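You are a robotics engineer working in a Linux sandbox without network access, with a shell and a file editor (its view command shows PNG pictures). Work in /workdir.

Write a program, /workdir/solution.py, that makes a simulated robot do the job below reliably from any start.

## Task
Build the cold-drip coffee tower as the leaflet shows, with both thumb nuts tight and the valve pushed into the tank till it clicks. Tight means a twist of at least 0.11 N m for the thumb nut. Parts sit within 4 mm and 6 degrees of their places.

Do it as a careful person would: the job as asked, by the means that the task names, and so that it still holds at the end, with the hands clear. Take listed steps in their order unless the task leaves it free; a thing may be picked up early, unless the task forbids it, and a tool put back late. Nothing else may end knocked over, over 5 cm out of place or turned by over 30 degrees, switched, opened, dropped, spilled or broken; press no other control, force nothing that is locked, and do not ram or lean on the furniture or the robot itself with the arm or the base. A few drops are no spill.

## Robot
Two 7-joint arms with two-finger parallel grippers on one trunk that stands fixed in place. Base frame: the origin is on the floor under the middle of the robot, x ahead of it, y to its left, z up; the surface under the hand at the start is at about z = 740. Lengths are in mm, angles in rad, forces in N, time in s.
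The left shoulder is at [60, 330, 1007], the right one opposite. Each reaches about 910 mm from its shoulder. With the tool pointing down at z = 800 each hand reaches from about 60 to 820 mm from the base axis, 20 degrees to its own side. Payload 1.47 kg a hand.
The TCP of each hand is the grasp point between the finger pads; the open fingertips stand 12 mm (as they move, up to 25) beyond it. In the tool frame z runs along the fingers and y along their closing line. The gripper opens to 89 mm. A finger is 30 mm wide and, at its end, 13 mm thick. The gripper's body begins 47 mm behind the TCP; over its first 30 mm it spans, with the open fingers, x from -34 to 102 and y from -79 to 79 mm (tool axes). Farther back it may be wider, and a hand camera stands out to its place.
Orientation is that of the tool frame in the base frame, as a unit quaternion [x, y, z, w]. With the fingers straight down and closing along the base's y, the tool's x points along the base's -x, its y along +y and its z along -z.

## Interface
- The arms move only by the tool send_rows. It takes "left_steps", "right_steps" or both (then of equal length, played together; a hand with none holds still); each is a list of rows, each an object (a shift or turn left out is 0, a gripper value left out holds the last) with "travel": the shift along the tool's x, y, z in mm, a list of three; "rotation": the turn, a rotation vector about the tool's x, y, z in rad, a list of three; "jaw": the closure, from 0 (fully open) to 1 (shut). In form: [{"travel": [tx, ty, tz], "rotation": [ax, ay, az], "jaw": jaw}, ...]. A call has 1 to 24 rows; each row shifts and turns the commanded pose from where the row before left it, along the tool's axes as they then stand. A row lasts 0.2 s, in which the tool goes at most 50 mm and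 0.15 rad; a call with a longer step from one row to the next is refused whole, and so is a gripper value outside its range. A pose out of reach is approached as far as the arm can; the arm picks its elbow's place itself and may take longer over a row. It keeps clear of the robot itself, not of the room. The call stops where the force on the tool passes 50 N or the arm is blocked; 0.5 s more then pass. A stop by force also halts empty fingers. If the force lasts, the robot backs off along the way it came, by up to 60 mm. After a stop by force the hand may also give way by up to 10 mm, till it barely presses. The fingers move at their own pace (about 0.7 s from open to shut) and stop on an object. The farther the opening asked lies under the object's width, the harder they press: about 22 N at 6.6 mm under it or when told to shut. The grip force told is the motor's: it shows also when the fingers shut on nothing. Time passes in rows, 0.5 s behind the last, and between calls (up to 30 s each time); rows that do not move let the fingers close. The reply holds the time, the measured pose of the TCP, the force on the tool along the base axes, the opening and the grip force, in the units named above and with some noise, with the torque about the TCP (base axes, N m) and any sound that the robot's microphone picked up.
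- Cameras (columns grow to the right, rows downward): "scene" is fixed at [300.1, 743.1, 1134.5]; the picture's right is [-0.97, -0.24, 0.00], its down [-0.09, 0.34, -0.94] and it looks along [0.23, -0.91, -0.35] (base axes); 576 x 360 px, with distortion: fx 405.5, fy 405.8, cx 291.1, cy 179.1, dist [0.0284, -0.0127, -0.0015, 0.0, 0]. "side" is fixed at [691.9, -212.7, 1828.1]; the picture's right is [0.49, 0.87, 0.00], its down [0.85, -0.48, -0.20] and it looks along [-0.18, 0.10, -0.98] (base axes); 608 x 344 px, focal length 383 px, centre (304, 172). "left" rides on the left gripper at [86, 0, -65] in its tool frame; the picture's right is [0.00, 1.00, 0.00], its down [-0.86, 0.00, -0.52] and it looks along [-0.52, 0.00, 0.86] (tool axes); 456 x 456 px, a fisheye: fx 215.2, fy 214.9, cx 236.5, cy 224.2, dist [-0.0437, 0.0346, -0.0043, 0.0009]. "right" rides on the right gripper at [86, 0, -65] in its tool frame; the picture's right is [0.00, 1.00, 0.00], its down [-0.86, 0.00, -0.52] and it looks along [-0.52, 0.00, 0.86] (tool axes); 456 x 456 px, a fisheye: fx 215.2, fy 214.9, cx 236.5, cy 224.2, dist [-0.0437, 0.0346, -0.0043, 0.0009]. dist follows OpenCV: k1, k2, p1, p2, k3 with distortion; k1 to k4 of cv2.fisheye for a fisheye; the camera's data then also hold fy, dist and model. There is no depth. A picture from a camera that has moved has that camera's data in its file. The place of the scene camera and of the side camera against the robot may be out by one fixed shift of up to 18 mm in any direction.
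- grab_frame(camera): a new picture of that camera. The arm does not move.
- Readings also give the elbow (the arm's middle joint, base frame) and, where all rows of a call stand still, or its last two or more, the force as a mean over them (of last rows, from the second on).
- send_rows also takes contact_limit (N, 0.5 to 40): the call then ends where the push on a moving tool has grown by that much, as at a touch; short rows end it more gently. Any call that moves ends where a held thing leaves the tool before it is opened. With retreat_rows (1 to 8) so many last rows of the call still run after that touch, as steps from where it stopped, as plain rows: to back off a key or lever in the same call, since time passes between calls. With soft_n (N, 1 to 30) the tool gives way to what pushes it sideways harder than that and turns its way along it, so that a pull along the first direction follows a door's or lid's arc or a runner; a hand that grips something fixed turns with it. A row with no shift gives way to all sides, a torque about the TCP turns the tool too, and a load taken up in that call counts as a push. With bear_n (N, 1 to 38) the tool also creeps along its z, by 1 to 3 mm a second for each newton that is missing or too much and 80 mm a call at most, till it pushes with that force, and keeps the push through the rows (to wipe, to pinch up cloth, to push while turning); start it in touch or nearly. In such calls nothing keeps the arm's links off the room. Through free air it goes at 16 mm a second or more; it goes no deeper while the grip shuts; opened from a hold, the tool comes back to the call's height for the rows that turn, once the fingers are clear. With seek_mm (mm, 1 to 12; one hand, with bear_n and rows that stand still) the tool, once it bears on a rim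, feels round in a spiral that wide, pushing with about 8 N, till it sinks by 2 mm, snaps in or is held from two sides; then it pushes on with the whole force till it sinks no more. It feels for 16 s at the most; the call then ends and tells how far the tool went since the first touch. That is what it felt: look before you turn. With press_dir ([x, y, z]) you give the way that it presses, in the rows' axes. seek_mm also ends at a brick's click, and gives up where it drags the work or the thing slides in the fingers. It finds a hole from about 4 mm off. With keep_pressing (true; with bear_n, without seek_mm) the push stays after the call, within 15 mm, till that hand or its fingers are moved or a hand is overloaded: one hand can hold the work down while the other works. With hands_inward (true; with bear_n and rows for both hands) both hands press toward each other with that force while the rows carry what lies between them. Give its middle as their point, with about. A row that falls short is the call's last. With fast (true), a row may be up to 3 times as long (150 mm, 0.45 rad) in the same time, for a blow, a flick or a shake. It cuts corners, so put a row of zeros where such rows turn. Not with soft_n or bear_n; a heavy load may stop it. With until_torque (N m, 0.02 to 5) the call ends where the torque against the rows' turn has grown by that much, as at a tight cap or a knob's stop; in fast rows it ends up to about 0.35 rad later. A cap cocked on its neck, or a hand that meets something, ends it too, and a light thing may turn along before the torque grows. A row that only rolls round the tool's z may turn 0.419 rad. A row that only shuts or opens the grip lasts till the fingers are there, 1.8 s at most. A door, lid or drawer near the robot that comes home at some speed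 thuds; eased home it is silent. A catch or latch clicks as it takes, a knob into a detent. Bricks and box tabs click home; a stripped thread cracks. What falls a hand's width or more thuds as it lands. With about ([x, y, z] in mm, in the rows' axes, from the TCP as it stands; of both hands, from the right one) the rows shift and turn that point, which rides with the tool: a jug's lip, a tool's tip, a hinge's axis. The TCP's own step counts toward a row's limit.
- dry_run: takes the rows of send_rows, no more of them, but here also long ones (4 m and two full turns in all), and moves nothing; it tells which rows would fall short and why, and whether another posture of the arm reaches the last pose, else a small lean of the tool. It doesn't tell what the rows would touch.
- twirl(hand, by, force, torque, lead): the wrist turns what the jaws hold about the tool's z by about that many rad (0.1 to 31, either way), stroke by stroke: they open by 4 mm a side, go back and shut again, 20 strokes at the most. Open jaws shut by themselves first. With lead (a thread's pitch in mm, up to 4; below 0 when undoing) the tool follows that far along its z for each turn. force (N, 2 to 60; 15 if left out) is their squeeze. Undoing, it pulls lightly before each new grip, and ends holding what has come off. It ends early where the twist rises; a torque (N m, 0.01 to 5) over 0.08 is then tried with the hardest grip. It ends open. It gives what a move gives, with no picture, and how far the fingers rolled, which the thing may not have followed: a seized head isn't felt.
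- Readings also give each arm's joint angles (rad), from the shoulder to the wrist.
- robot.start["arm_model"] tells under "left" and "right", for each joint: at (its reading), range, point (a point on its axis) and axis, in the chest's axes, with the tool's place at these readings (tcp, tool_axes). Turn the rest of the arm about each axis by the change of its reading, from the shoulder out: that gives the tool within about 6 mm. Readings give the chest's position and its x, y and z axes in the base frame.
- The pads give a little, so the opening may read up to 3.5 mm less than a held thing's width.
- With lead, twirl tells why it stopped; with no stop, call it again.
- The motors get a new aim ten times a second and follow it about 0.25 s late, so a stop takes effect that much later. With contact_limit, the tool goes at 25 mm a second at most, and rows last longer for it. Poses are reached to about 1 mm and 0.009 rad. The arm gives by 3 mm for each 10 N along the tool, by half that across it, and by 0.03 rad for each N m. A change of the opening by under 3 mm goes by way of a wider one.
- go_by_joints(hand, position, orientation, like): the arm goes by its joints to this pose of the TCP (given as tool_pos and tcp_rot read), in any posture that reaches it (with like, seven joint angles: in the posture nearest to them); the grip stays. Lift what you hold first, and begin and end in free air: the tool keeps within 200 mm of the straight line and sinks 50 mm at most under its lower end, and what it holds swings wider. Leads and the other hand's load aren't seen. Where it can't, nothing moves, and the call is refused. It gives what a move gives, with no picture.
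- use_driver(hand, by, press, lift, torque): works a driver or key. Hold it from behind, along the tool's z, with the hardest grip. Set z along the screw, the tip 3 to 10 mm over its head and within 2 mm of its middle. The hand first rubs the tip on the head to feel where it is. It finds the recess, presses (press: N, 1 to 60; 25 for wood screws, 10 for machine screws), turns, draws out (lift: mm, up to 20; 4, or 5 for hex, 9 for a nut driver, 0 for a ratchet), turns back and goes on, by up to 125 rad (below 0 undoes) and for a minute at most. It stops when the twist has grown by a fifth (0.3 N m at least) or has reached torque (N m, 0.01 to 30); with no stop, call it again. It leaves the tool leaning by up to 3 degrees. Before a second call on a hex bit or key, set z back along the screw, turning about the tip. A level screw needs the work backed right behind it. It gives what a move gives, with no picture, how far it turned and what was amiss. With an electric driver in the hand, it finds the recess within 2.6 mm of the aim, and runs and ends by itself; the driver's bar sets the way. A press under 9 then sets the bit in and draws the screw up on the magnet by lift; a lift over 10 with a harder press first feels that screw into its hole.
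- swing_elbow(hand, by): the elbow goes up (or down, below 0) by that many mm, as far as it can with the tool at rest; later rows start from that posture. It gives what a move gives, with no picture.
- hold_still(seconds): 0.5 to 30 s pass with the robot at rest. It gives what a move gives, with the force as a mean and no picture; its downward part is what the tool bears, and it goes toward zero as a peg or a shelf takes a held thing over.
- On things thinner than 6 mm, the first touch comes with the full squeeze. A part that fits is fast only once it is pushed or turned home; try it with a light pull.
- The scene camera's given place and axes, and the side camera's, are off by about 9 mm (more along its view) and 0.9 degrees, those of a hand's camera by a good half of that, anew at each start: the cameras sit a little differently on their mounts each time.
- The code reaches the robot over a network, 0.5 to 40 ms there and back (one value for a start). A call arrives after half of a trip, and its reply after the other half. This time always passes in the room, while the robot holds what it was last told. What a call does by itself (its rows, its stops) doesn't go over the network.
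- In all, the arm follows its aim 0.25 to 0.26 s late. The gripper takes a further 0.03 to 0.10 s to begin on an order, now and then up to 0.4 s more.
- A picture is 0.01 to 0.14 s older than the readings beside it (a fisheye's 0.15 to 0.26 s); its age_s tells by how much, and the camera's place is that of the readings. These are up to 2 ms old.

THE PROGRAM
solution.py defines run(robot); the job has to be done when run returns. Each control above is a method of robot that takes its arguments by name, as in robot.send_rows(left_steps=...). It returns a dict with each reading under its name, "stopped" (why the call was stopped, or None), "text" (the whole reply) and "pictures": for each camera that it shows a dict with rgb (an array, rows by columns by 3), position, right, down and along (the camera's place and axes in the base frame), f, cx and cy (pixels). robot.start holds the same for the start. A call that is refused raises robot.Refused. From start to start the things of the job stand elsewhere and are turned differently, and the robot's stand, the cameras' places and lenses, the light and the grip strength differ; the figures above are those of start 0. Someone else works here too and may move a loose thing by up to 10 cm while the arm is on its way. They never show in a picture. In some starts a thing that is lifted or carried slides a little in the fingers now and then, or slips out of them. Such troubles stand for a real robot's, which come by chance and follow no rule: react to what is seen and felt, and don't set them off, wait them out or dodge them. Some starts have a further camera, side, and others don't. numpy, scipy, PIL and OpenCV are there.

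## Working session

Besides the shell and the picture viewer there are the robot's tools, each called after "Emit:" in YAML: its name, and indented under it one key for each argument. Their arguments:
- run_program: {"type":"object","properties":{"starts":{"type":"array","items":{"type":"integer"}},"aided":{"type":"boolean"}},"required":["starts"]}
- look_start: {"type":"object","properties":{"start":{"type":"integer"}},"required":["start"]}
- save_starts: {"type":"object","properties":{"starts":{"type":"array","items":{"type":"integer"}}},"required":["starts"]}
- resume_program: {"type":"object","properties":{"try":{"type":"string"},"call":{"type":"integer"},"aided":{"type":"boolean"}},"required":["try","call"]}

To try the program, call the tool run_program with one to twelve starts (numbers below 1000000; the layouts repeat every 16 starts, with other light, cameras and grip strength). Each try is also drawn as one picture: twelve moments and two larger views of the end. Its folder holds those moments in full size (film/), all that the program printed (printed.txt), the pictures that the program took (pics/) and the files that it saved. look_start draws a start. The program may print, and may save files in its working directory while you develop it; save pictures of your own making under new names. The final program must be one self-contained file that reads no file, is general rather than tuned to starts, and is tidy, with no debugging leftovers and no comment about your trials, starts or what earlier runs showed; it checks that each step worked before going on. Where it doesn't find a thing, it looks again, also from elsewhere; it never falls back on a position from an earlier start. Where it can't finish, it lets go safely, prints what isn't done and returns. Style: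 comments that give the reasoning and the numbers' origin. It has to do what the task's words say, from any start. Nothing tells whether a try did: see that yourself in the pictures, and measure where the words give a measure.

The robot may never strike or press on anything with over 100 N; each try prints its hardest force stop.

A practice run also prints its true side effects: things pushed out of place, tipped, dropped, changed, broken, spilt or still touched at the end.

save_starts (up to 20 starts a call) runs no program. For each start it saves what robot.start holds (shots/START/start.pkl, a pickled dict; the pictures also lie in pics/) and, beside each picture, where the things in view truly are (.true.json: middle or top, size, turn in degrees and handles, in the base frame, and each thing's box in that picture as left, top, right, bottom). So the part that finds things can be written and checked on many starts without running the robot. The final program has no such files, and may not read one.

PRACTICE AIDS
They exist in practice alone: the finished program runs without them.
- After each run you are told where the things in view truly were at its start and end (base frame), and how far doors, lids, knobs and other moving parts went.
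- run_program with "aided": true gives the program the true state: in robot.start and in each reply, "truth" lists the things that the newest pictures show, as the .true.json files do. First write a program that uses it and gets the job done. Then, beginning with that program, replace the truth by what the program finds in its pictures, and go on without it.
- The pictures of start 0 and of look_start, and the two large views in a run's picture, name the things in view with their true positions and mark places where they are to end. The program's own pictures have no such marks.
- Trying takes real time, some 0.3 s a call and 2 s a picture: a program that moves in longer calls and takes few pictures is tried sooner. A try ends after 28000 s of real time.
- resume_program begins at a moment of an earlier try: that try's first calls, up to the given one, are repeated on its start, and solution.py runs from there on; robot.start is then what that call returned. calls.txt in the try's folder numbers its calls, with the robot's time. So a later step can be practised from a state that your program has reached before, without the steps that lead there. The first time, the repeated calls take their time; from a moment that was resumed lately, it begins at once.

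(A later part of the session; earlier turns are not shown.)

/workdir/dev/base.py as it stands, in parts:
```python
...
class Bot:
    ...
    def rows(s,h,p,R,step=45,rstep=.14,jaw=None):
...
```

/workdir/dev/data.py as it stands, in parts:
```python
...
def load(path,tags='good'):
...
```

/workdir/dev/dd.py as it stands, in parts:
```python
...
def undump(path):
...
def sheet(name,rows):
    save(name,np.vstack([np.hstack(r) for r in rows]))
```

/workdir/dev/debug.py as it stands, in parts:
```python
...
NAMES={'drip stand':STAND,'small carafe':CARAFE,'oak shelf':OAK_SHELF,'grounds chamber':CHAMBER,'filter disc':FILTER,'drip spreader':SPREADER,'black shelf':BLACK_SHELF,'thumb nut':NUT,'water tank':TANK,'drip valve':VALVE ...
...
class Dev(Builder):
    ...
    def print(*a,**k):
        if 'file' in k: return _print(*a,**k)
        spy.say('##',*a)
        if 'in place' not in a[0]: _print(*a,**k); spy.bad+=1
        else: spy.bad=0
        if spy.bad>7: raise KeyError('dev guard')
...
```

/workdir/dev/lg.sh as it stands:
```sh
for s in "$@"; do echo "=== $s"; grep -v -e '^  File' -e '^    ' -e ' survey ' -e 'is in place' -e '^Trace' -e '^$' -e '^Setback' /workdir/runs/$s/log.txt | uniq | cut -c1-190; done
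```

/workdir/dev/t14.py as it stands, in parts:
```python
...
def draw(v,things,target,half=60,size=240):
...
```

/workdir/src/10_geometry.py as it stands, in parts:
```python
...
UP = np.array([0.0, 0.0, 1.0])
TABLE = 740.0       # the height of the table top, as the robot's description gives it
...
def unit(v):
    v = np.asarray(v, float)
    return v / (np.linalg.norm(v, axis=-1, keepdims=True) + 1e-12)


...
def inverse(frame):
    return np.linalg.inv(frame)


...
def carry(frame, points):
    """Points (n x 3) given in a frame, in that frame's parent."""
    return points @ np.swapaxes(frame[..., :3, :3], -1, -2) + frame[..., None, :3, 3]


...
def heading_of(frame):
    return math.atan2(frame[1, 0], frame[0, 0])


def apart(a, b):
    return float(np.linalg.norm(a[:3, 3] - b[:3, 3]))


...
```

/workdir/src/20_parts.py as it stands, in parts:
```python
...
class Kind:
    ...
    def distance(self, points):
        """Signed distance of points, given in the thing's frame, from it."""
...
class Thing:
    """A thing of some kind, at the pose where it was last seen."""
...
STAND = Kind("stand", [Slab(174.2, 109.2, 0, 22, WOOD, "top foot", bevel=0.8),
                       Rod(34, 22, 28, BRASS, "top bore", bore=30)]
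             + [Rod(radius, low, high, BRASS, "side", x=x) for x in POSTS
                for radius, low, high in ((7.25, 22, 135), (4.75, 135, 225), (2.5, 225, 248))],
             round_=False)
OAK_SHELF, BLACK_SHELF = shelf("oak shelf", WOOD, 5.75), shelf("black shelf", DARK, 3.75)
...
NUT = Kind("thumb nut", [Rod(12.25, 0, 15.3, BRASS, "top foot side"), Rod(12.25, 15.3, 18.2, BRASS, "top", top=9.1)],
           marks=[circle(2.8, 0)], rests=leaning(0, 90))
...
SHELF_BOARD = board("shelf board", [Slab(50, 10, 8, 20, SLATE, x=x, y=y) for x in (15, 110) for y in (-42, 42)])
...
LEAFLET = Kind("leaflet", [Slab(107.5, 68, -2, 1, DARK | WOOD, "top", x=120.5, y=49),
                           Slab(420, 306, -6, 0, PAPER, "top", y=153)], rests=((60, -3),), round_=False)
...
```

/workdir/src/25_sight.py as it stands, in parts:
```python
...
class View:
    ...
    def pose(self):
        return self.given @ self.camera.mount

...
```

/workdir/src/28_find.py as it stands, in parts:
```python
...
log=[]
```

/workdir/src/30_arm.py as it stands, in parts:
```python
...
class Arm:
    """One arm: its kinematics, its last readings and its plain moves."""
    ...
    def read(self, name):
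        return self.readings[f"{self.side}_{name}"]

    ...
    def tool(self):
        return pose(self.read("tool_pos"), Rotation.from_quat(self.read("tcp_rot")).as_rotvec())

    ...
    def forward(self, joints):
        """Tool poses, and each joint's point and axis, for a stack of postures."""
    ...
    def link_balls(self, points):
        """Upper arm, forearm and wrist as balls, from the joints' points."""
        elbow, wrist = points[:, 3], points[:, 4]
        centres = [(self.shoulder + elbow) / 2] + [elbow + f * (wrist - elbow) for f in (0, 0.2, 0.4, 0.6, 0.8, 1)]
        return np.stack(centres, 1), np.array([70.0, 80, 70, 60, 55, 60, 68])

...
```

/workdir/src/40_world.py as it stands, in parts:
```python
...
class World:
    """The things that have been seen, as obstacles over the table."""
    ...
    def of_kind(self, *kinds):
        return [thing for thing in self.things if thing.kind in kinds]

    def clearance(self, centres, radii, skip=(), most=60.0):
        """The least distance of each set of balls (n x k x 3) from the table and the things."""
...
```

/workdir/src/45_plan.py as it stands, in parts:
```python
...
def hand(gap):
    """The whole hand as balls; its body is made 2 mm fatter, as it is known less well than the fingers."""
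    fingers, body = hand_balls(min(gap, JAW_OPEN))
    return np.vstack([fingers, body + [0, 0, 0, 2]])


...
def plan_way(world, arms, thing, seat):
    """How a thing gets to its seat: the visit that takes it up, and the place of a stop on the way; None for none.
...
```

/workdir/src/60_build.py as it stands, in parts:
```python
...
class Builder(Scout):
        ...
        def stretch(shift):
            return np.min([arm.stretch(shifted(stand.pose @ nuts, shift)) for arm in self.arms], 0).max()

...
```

```bash
cd /workdir; bash dev/lg.sh 023_start20 | grep -v -e 'twirl fing' -e 'adopt' | cut -c1-260 | awk '/== (oak|grounds|filter|drip spreader|black|water|drip valve|tank lid)/{skip=1} /== (thumb|carafe|reach)/{skip=0} !skip' | grep -v -e 'held gap' -e astray | head -100
```

```text
=== 023_start20
103 220   tower True 4  c 0.48 err [ 1.2 -0.1  0. ] tilt 0/0 yaw 0.1 | host err [ 1.2 -0.1  0. ] tilt 0/0 yaw 0.1
103 220 == reach
112 233   tower True 3  c 0.49 err [ 1.1 -0.3  0. ] tilt 0/0 yaw -0.2 | host err [ 1.1 -0.3  0. ] tilt 0/0 yaw -0.2
139 280   tower False 6  c 0.44 err [ 1.1  1.2 -2. ] tilt 0/2 yaw 0.7 | host err [ 1.1  1.2 -2. ] tilt 0/2 yaw 0.7
139 280 ## Setback: the stand is still too far off.
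141 286 == reach
150 300   tower True 3  c 0.38 err [ 1.3  1.9 -2. ] tilt 0/2 yaw 0.4 | host err [ 1.3  1.9 -2. ] tilt 0/2 yaw 0.4
179 357   tower False 6  c 0.53 err [0.3 0.2 0. ] tilt 0/0 yaw -0.2 | host err [0.3 0.2 0. ] tilt 0/0 yaw -0.2
179 357 == carafe
188 376   confirm True 3 [(0.44, 0)] err [ 0.4 -0.6  0.5] tilt 0/0
188 376   grasp right slant -0 roll 0 hold [ 5.   0.  60.6] cost -7.3 [ 0.1  0.7 -0.3  1.4  0.2  1.1 -1.2]
202 400   grip change [ 4.3 -0.1  6.5] [ 0.1 -0.6  0. ] c 0.00 err [ 0.7  3.7 16.1] tilt 1/0 | prior err [-0.3 -0.5 22.6] tilt 0/0
202 400   tower True 3  c 0.35 err [ 0.4 -0.3  0. ] tilt 0/0 yaw -0.1 | host err [ 0.4 -0.3  0. ] tilt 0/0 yaw -0.1
533 722 ## Setback: the carafe stops 18 mm above its place.
533 722   set down [536.9  60.  748. ]
536 729   grip change [-3.8  0.1  8.6] [-0.   0.3 -0. ] c 0.00 err [ 0.  -0.1  9.6] tilt 0/0 | prior err [ 0.9  3.6 18.2] tilt 0/0
538 732   let go: off plan [1.3 0.4 9.6] pokes [38.5, 40.8, 38.4, 43.3, 43.3, 46.6, 42.8, 46.7, 37.8, 41.2, 38.0, 41.0, 38.2, 40.5, 37.9, 41.5, 38.2, 40.7, 38.5, 42.2, 38.2, 41.3, 40.8, 44.1
541 735 == carafe
551 756   confirm True 3 [(0.36, 0)] err [0.1 0.9 0.5] tilt 0/0
551 756   grasp left slant -0 roll 0 hold [-0.   0.  58.6] cost -10.8 [ 0.2  0.5  0.3  1.7 -0.1  1.  -1.3]
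566 786   grip change [0. 0. 0.] [0. 0. 0.] c 0.38 err [ 0.   0.5 -0. ] tilt 0/0 | prior err [ 0.   0.5 -0. ] tilt 0/0
566 786   tower True 3  c 0.37 err [-0.1  0.2  0. ] tilt 0/0 yaw -0.1 | host err [-0.1  0.2  0. ] tilt 0/0 yaw -0.1
569 796   let go: off plan [ 0.4 -0.7 -0.3] pokes [21.7]
580 813   tower True 3  c 0.43 err [0.  0.5 0. ] tilt 0/0 yaw -0.2 | host err [0.  0.5 0. ] tilt 0/0 yaw -0.2
580 813   seat [0.45 0.33] err [0.2 0.9 0.2] tilt 0/0 z 21.7 cpu 98
580 813 == reach
775 1146 == thumb nut
784 1172   confirm True 3 [(0.46, 0)] err [0.2 1.3 0.1] tilt 0/0
784 1172   grasp left slant -0 roll 0 hold [-0.   0.  26.4] cost -10.9 [ 0.1  0.5  0.1  1.8 -0.1  0.8 -1.3]
789 1180   set down [521.9  75.  748. ]
792 1184   grip change [0. 0. 0.] [0. 0. 0.] c 0.31 err [0.7 0.8 0.4] tilt 0/0 | prior err [0.7 0.8 0.4] tilt 0/0
794 1187   let go: off plan [ 0.5 -1.4 -0.1] pokes [7.9]
807 1213   confirm True 3 [(0.45, 0)] err [ 0.9 -0.1  0.1] tilt 0/0
807 1213   grasp right slant -0 roll 0 hold [-0.   0.  26.4] cost -10.6 [ 1.   0.8 -0.5  1.5  0.4  1.  -1.4]
813 1225     send_rows heard: thud
813 1225     send_rows stopped in row 12 (right hand): the held thing left the tool; the commanded pose is now the measured one
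813 1225 ## Setback: the thumb nut has left the fingers.
815 1228 ## Looking for the thumb nut again.
833 1257   found again thumb nut [543.  52. 757.] err [-0.5  0.1  0.1] tilt 0/180
833 1257 == thumb nut
843 1275   confirm True 3 [(0.45, 0)] err [-0.  -0.1  0.1] tilt 0/0
843 1275   grasp right slant -0 roll 0 hold [-0.   0.  26.4] cost -10.2 [ 1.1  0.9 -0.3  1.2  0.2  1.1  2.9]
858 1302   grip change [0. 0. 0.] [0. 0. 0.] c 0.34 err [-0.3 -0.4  0.4] tilt 0/0 | prior err [-0.3 -0.4  0.4] tilt 0/0
858 1302   tower True 3  c 0.46 err [ 0.3 -0.6 -0. ] tilt 0/0 yaw -0.1 | host err [ 0.3 -0.6 -0. ] tilt 0/0 yaw -0.1
862 1309   felt grip [0. 0. 0.] [247.8]
869 1317   let go: off plan [-0.5 -0.   0.1] pokes [246.3, 249.9, 241.8]
880 1329   tower True 3  c 0.41 err [ 0.7  0.7 -0. ] tilt 0/0 yaw -0.1 | host err [ 0.7  0.7 -0. ] tilt 0/0 yaw -0.1
880 1329   seat [0.46 0.53 0.27] err [ 0.5  0.2 -0.2] tilt 1/0 z 241.7 cpu 170
880 1329 == tighten
888 1492     twirl stopped: the twist at the wrist rose to the torque asked for
898 1503   tower True 3  c 0.42 err [-0.6  0.6 -0. ] tilt 0/0 yaw 0.0 | host err [-0.6  0.6 -0. ] tilt 0/0 yaw 0.0
898 1503   seat [0.56 0.45 0.21] err [-0.4 -0.3 -0.6] tilt 2/0 z 235.3 cpu 173
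898 1503   nut err [-0.4 -0.3 -0.6] tilt 2/0 z 235.3
898 1503 == thumb nut
907 1520   confirm True 3 [(0.28, 0), (0.23, 91), (0.36, 5), (0.34, 2), (0.32, 176), (0.32, 178)] err [-0.6 -0.5  2.9] tilt 5/180
916 1536   confirm True 3 [(0.28, 0), (0.24, 90)] err [-0.  -1.   3.6] tilt 3/180
916 1536   grasp right slant -0 roll 0 hold [-0.   0.  24.4] cost -10.7 [ 0.3  0.7  0.5  1.6 -0.2  1.   2. ]
930 1559   grip change [-3.6  0.   3.1] [ 0.  -0.3  0. ] c 0.43 err [-2.6  1.1  0.1] tilt 0/178 | prior err [ 0.5 -0.7  3.2] tilt 0/178
930 1559   tower True 3  c 0.42 err [-0.1  0.4 -0. ] tilt 0/0 yaw -0.2 | host err [-0.1  0.4 -0. ] tilt 0/0 yaw -0.2
934 1567   felt grip [0. 0. 0.] [248.2]
1099 1726 ## Setback: the thumb nut stops 7 mm above its place.
1099 1726   set down [536.9  45.  748. ]
1102 1732   grip change [0. 0. 0.] [0. 0. 0.] c 0.24 err [-2.7  1.9  0.7] tilt 0/179 | prior err [-2.7  1.9  0.7] tilt 0/179
1104 1737   let go: off plan [0.1 0.5 0.1] pokes [248.5, 251.5, 248.3, 251.1, 248.3, 251.2, 248.5, 250.3, 248.2, 251.1, 248.4, 251.3, 248.1, 250.7, 248.3, 251.3, 248.3, 250.6, 248.4, 250.8, 
1107 1741 == thumb nut
1116 1754   confirm True 3 [(0.25, 0), (0.23, 91), (0.36, 3), (0.37, 10), (0.29, 172), (0.38, 176)] err [-0.4  0.1 -0.1] tilt 176/180
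1116 1754 ## Looking for the thumb nut again.
1137 1820   found again thumb nut [537.  41. 757.] err [0.1 0.5 0.1] tilt 0/180
1137 1820 ## Setback: no arm could take the thumb nut from where it seemed to lie to its place.
1139 1823 == thumb nut
1150 1846   confirm True 3 [(0.34, 0), (0.25, 93)] err [0.3 0.1 3.1] tilt 1/180
1150 1846   grasp right slant -0 roll 0 hold [-0.   0.  26.4] cost -10.8 [ 0.6  0.7 -0.   1.5  0.   1.  -1.5]
1164 1870   grip change [0. 0. 0.] [0. 0. 0.] c 0.36 err [-0.1 -0.5  2.7] tilt 0/179 | prior err [-0.1 -0.5  2.7] tilt 0/179
1164 1870   tower True 3  c 0.46 err [ 0.5  0.1 -0. ] tilt 0/0 yaw -0.2 | host err [ 0.5  0.1 -0. ] tilt 0/0 yaw -0.2
1168 1877   felt grip [-2.   0.   2.8] [250.8]
1333 2036 ## Setback: the thumb nut stops 7 mm above its place.
1333 2036   set down [536.9  45.  748. ]
1336 2042   grip change [0. 0. 0.] [0. 0. 0.] c 0.23 err [-1.1 -1.2  1.2] tilt 0/175 | prior err [-1.1 -1.2  1.2] tilt 0/175
1338 2045   let go: off plan [-0.5  0.1  1.2] pokes [248.1, 250.9, 248.0, 250.7, 248.1, 251.5, 248.0, 251.2, 247.8, 251.7, 247.9, 251.7, 247.9, 250.0, 248.0, 251.0, 248.2, 250.5, 247.8, 250.
1341 2049 == thumb nut
1350 2061   confirm True 3 [(0.32, 0)] err [ 0.5 -0.5  2.9] tilt 1/180
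1350 2061   grasp right slant -0 roll 0 hold [-0.   0.  26.4] cost -10.8 [ 0.5  0.5  0.2  1.8 -0.1  0.8 -1.1]
1356 2072     send_rows stopped in row 8 (right hand): the held thing left the tool; the commanded pose is now the measured one
1356 2072 ## Setback: the thumb nut has left the fingers.
1358 2074 ## Looking for the thumb nut again.
1379 2112   found again thumb nut [594.  32. 760.] err [-0.5  0.1 -0.7] tilt 90/90
1379 2112 == thumb nut
1389 2158   confirm True 3 [(0.4, 0), (0.52, 91)] err [-1.1  0.4 -0.4] tilt 91/90
1389 2158   grasp left slant -30 roll 0 hold [-17.5   0.   24.1] cost -7.1 [ 0.6  0.4  0.1  2.3 -2.   0.8  2.3]
1404 2183   grip change [-1.5  0.   3.2] [ 0.  -0.1 -0. ] c 0.50 err [ 1.8 -2.  -0.9] tilt 23/22 | prior err [0.7 0.6 1.4] tilt 23/22
1404 2183   tower True 3  c 0.43 err [-0.3  1.8 -0. ] tilt 0/0 yaw -0.2 | host err [-0.3  1.8 -0. ] tilt 0/0 yaw -0.2
1408 2191   felt grip [0. 0. 0.] [246.9]
1443 2226   let go: off plan [-0.1 -1.7 -0.7] pokes [246.9, 249.4, 246.9, 251.0, 247.2, 250.4, 246.9, 249.6, 246.8, 249.2, 247.3, 249.6, 245.2, 248.6, 247.2, 249.7, 241.0]
1454 2237   tower True 3  c 0.50 err [ 0.8  1.4 -0. ] tilt 0/0 yaw 0.1 | host err [ 0.8  1.4 -0. ] tilt 0/0 yaw 0.1
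1454 2237   seat [0.27 0.5  0.09] err [0.4 1.7 0.3] tilt 1/0 z 242.2 cpu 333
1454 2237 == tighten
1465 2258   tower True 3  c 0.47 err [ 1.2 -0.2 -0. ] tilt 0/0 yaw -0.1 | host err [1.3 0.  0.4] tilt 1/0
1473 2419     twirl stopped: the twist at the wrist rose to the torque asked for
1483 2431   tower True 3  c 0.45 err [ 1.1 -0.1 -0. ] tilt 0/0 yaw 0.1 | host err [ 1.1 -0.1 -0. ] tilt 0/0 yaw 0.1
```

```bash
cd /workdir; cat > dev/h3.py <<'EOF'
exec(open("/workdir/dev/g6.py").read().rsplit("if __name__",1)[0])
def nut_cases(pats=('01[5-9]*','02*')):
    out=[]
    for f in sorted(f for p in pats for f in glob.glob('/workdir/runs/%s/d*_confirm.pkl'%p)):
        d=pickle.load(open(f,'rb')); n,P=d['things'][d['i']]
        if n!='thumb nut': continue
        c=[t for v in d['views'] for t in v['truth'] if t['name']==n]
        if not c: continue
        t=min(c,key=lambda t:np.linalg.norm(P[:3,3]-t['centre']))
        if np.linalg.norm(P[:3,:3]@NUT.middle+P[:3,3]-t['centre'])<12: out.append((f,t))
    return out
if __name__=='__main__':
    C=nut_cases(); print(len(C)); rows=[]
    for f,t in C:
        if t['tilt']>60: print(f[14:],t)
    pick=[c for c in C if c[1]['tilt']>150][:2]+[c for c in C if c[1]['tilt']<5][:2]+[c for c in C if 80<c[1]['tilt']<100][::2][:6]
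    for f,t in pick:
        d,views,things=undump(f); rows.append([draw(v,[],np.array(t['centre'],float),22,200) for v in views[:3]])
    sheet('a',[a+b for a,b in zip(rows[::2],rows[1::2])])
EOF
python dev/h3.py | cut -c1-330
```

```text
79
021_start16/d029_confirm.pkl {'name': 'thumb nut', 'centre': [599.0, 260.0, 752.0], 'size': [25.0, 25.0, 18.0], 'yaw': 171.0, 'tilt': 90, 'foot_top_z': [737.0, 767.0]}
021_start16/d030_confirm.pkl {'name': 'thumb nut', 'centre': [599.0, 260.0, 752.0], 'size': [25.0, 25.0, 18.0], 'yaw': 171.0, 'tilt': 90, 'foot_top_z': [737.0, 767.0]}
021_start19/d034_confirm.pkl {'name': 'thumb nut', 'centre': [509.0, 303.0, 753.0], 'size': [25.0, 25.0, 18.0], 'yaw': -169.0, 'tilt': 90, 'foot_top_z': [736.0, 769.0]}
021_start19/d035_confirm.pkl {'name': 'thumb nut', 'centre': [509.0, 303.0, 753.0], 'size': [25.0, 25.0, 18.0], 'yaw': -169.0, 'tilt': 90, 'foot_top_z': [736.0, 769.0]}
022_start16/d033_confirm.pkl {'name': 'thumb nut', 'centre': [599.0, 260.0, 752.0], 'size': [25.0, 25.0, 18.0], 'yaw': 171.0, 'tilt': 90, 'foot_top_z': [737.0, 767.0]}
022_start19/d034_confirm.pkl {'name': 'thumb nut', 'centre': [509.0, 303.0, 753.0], 'size': [25.0, 25.0, 18.0], 'yaw': -169.0, 'tilt': 90, 'foot_top_z': [736.0, 769.0]}
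022_start19/d035_confirm.pkl {'name': 'thumb nut', 'centre': [509.0, 303.0, 753.0], 'size': [25.0, 25.0, 18.0], 'yaw': -169.0, 'tilt': 90, 'foot_top_z': [736.0, 769.0]}
023_start20/d044_confirm.pkl {'name': 'thumb nut', 'centre': [544.0, 52.0, 757.0], 'size': [25.0, 25.0, 18.0], 'yaw': 58.0, 'tilt': 180, 'foot_top_z': [748.0, 766.0]}
023_start20/d045_confirm.pkl {'name': 'thumb nut', 'centre': [544.0, 52.0, 757.0], 'size': [25.0, 25.0, 18.0], 'yaw': 58.0, 'tilt': 180, 'foot_top_z': [748.0, 766.0]}
023_start20/d049_confirm.pkl {'name': 'thumb nut', 'centre': [537.0, 41.0, 757.0], 'size': [25.0, 25.0, 18.0], 'yaw': 73.0, 'tilt': 180, 'foot_top_z': [748.0, 766.0]}
023_start20/d051_confirm.pkl {'name': 'thumb nut', 'centre': [537.0, 41.0, 757.0], 'size': [25.0, 25.0, 18.0], 'yaw': 73.0, 'tilt': 180, 'foot_top_z': [748.0, 766.0]}
023_start20/d055_confirm.pkl {'name': 'thumb nut', 'centre': [537.0, 46.0, 757.0], 'size': [25.0, 25.0, 18.0], 'yaw': -14.0, 'tilt': 180, 'foot_top_z': [748.0, 766.0]}
023_start20/d057_confirm.pkl {'name': 'thumb nut', 'centre': [595.0, 32.0, 761.0], 'size': [25.0, 25.0, 18.0], 'yaw': -92.0, 'tilt': 90, 'foot_top_z': [743.0, 778.0]}
023_start22/d032_confirm.pkl {'name': 'thumb nut', 'centre': [342.0, 36.0, 752.0], 'size': [25.0, 25.0, 18.0], 'yaw': -81.0, 'tilt': 90, 'foot_top_z': [734.0, 770.0]}
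023_start35/d029_confirm.pkl {'name': 'thumb nut', 'centre': [509.0, 303.0, 753.0], 'size': [25.0, 25.0, 18.0], 'yaw': -169.0, 'tilt': 90, 'foot_top_z': [736.0, 769.0]}
023_start35/d030_confirm.pkl {'name': 'thumb nut', 'centre': [513.0, 304.0, 753.0], 'size': [25.0, 25.0, 18.0], 'yaw': -169.0, 'tilt': 90, 'foot_top_z': [739.0, 766.0]}
023_start35/d031_confirm.pkl {'name': 'thumb nut', 'centre': [513.0, 304.0, 753.0], 'size': [25.0, 25.0, 18.0], 'yaw': -169.0, 'tilt': 90, 'foot_top_z': [739.0, 766.0]}
023_start35/d038_confirm.pkl {'name': 'thumb nut', 'centre': [453.0, 201.0, 761.0], 'size': [25.0, 25.0, 18.0], 'yaw': 152.0, 'tilt': 90, 'foot_top_z': [743.0, 778.0]}
023_start35/d042_confirm.pkl {'name': 'thumb nut', 'centre': [451.0, 200.0, 761.0], 'size': [25.0, 25.0, 18.0], 'yaw': 152.0, 'tilt': 90, 'foot_top_z': [743.0, 778.0]}
023_start35/d044_confirm.pkl {'name': 'thumb nut', 'centre': [451.0, 200.0, 761.0], 'size': [25.0, 25.0, 18.0], 'yaw': 152.0, 'tilt': 90, 'foot_top_z': [743.0, 778.0]}
023_start35/d046_confirm.pkl {'name': 'thumb nut', 'centre': [451.0, 200.0, 761.0], 'size': [25.0, 25.0, 18.0], 'yaw': 152.0, 'tilt': 90, 'foot_top_z': [743.0, 778.0]}
023_start41/d034_confirm.pkl {'name': 'thumb nut', 'centre': [495.0, 126.0, 761.0], 'size': [25.0, 25.0, 18.0], 'yaw': 3.0, 'tilt': 90, 'foot_top_z': [747.0, 774.0]}
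```

View /workdir/view/a.png

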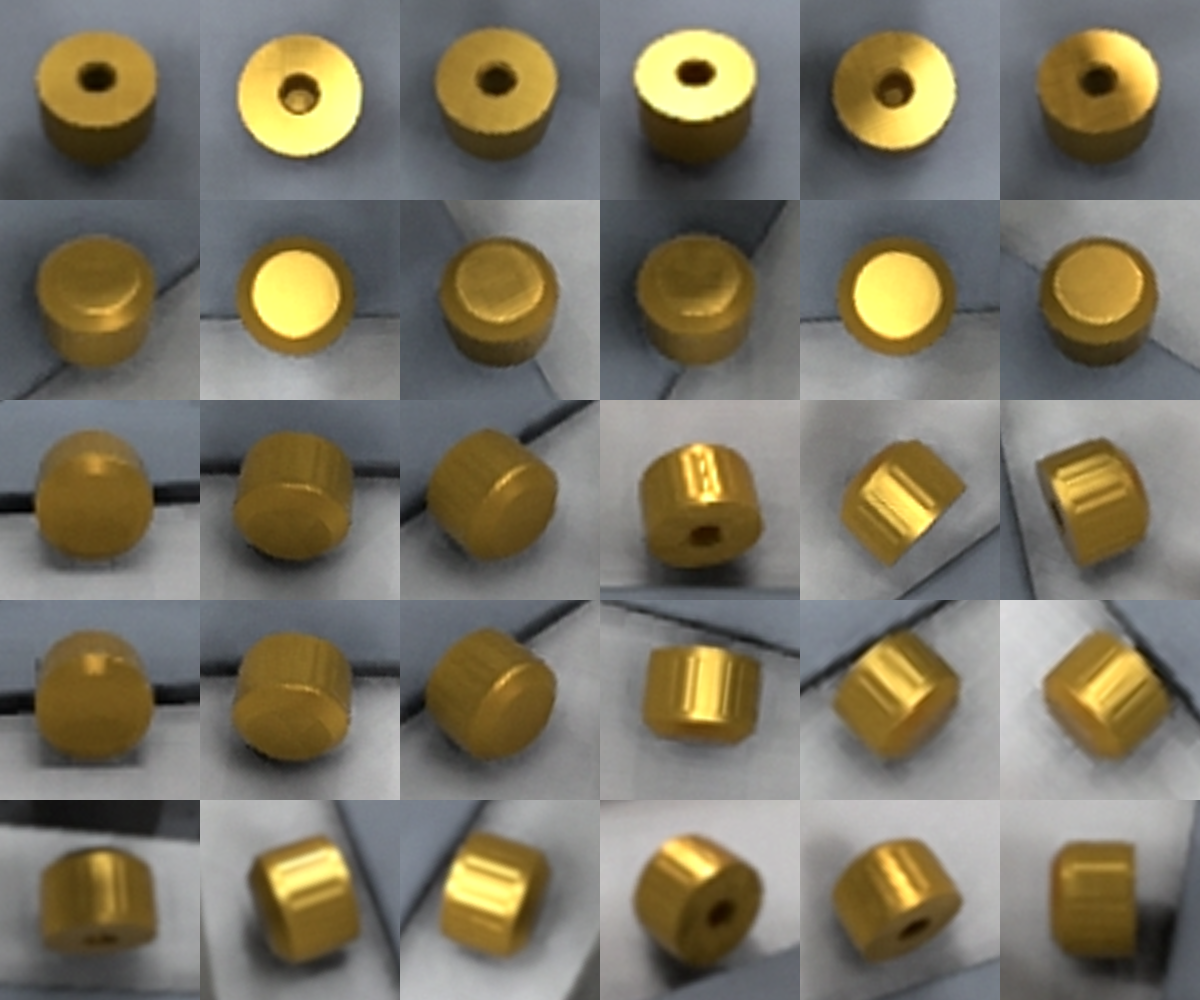

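```bash
cd /workdir; cat > /tmp/m2.py <<'EOF'
exec(open("/workdir/dev/g6.py").read().rsplit("if __name__",1)[0])
for run in ['023_start20','023_start21','022_start23','021_start23']:
    last=None
    for f in sorted(glob.glob('/workdir/runs/%s/d00*.pkl'%run)):
        d=pickle.load(open(f,'rb')); T=[t for v in d['views'] for t in v['truth'] if t['name']=='drip stand']
        if not T: continue
        t=T[-1]; P=pose(t['centre'],[0,0,math.radians(t['yaw'])])
        if last is not None and apart(P,last)>5:
            r0,r1=(carry(Q,np.array([[-66,0,0],[66,0,0.]]))[:,:2] for Q in (last,P))
            sh=r1-r0; c=(P-last)[:2,3]; i=int(last[:2,0]@c>0); s=sh[i]; back=unit(r0[1-i]-r0[i]); back1=unit(r1[1-i]-r1[i]); u=-unit(s)
            a0,a1=(math.acos(u@b) for b in (back,back1))
            print(run,f[-16:],'rods moved',sh.round().tolist(),'lead',i,'angle %.0f -> %.0f'%(math.degrees(a0),math.degrees(a1)),'L %.0f'%(np.linalg.norm(s)/math.log(math.tan(a0/2)/math.tan(a1/2))),t['centre'],t['yaw'],t['tilt'])
        last=P
st=pickle.load(open(sorted(glob.glob('/workdir/shots/*/start.pkl'))[0],'rb'))
class R: start=st
arms=[Arm(R,s,dict(st)) for s in ('left','right')]
S=pickle.load(open('/workdir/runs/023_start35/state717.pkl','rb')); W=World([Thing(NAMES[n],p) for n,p in S['things']])
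a=arms[1]; J=np.array([[0.79,0.79,0.01,2.24,-0.29,-0.98,0.03],[1.09,0.78,-0.35,2.24,-0.39,-1.01,0.33],[1.18,0.35,-0.47,2.36,-0.52,-0.64,0.29]])
T,p,_=a.forward(J); c,r=a.link_balls(p); print(T[:,:3,3],T[:,:3,2]); print(W.clearance(c.reshape(-1,1,3),np.tile(r,3)[:,None],most=200).reshape(3,-1)); print(c[1])
S=pickle.load(open('/workdir/runs/023_start29/state334.pkl','rb')); W=World([Thing(NAMES[n],p) for n,p in S['things']]); W.front=S['front']
sh=W.of_kind(BLACK_SHELF)[0]; seat=pose([*W.of_kind(STAND)[0].pose[:2,3],TABLE+225],heading_of(W.of_kind(STAND)[0].pose)*UP)
v,stop=plan_way(W,arms,sh,seat); print(v.arm.side,v.hold,v.merit,v.cost,stop, v.arm.stretch(np.array([v.empty,v.tool,v.loaded])))
for gap in (71,58):
  b=hand(gap); 
  for back in (0,5,10,20,30):
    P=carry(v.tool@pose([0,0,-back]),b[:,:3]); print(gap,back,[(t.kind.name,round(float((t.kind.distance(carry(inverse(t.pose),P))-b[:,3]).min()),1)) for t in W.things if t.kind in (SHELF_BOARD,BLACK_SHELF,LEAFLET)])
EOF
python /tmp/m2.py; ls runs/023_start29/film; sed -n '343,348p' runs/023_start29/calls.txt
```

```text
023_start20 0/d004_tower.pkl rods moved [[-49.0, -25.0], [-57.0, 31.0]] lead 0 angle 31 -> 6 L 34 [583.0, -62.0, 866.0] 21.0 2
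023_start20 0/d006_tower.pkl rods moved [[-61.0, -105.0], [-83.0, -67.0]] lead 0 angle 39 -> 20 L 173 [511.0, -148.0, 864.0] 40.0 0
023_start21 1/d004_tower.pkl rods moved [[-36.0, -10.0], [-26.0, 30.0]] lead 0 angle 39 -> 21 L 57 [565.0, 24.0, 864.0] -5.0 0
023_start21 1/d006_tower.pkl rods moved [[-8.0, 1.0], [-8.0, -3.0]] lead 0 angle 4 -> 2 L 13 [557.0, 23.0, 864.0] -7.0 0
022_start23 d003_confirm.pkl rods moved [[-98.0, 10.0], [-98.0, -26.0]] lead 1 angle 23 -> 7 L 85 [603.0, -122.0, 864.0] -172.0 0
021_start23 d003_confirm.pkl rods moved [[-81.0, 2.0], [-83.0, -24.0]] lead 1 angle 24 -> 13 L 138 [619.0, -125.0, 864.0] -177.0 0
021_start23 d006_confirm.pkl rods moved [[-13.0, 18.0], [-11.0, -0.0]] lead 1 angle 2 -> 10 L -7 [607.0, -116.0, 864.0] -169.0 0
021_start23 d009_confirm.pkl rods moved [[-3.0, -8.0], [-5.0, -2.0]] lead 1 angle 8 -> 11 L -15 [603.0, -121.0, 864.0] -172.0 0
[[430.39 152.75 797.06]
 [429.12 151.8  810.43]
 [438.82 137.11 928.11]] [[ 0.42  0.78 -0.46]
 [ 0.41  0.78 -0.47]
 [ 0.46  0.71 -0.52]]
[[193.63 161.45 110.86  70.34  50.5   43.63  33.1 ]
 [200.   195.11 141.93  94.95  58.82  40.39   5.49]
 [200.   200.   200.   178.7  119.83  58.38   5.82]]
[[ 123.91 -227.2  1093.72]
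 [ 187.58 -124.43 1180.55]
 [ 216.52 -115.88 1117.12]
 [ 245.47 -107.33 1053.69]
 [ 274.41  -98.78  990.26]
 [ 303.35  -90.23  926.83]
 [ 332.3   -81.69  863.39]]
right [[-0.97  0.   -0.26 21.49]
 [-0.05  0.98  0.18 -2.55]
 [ 0.25  0.19 -0.95 18.75]
 [ 0.    0.    0.    1.  ]] -1.0011051612088249 -3.7734974731645523 None [626.21 637.31 637.3 ]
71 0 [('shelf board', 2.8), ('black shelf', 6.0), ('leaflet', 44.8)]
71 5 [('shelf board', 7.5), ('black shelf', 6.0), ('leaflet', 47.6)]
71 10 [('shelf board', 11.5), ('black shelf', 6.8), ('leaflet', 50.4)]
71 20 [('shelf board', 17.1), ('black shelf', 8.8), ('leaflet', 56.2)]
71 30 [('shelf board', 25.2), ('black shelf', 14.6), ('leaflet', 62.2)]
58 0 [('shelf board', 1.1), ('black shelf', -0.5), ('leaflet', 47.9)]
58 5 [('shelf board', 5.1), ('black shelf', -0.5), ('leaflet', 50.7)]
58 10 [('shelf board', 5.2), ('black shelf', -0.1), ('leaflet', 53.5)]
58 20 [('shelf board', 11.2), ('black shelf', 1.7), ('leaflet', 59.3)]
58 30 [('shelf board', 20.1), ('black shelf', 8.7), ('leaflet', 65.3)]
00_0s.png
01_39s.png
02_100s.png
03_128s.png
04_210s.png
05_305s.png
06_422s.png
07_583s.png
08_799s.png
09_943s.png
10_1106s.png
11_1276s.png
343 587.3 s grab_frame
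344 589.6 s send_rows
345 590.6 s send_rows
346 593.3 s send_rows
347 594.0 s send_rows
348 594.9 s send_rows
```

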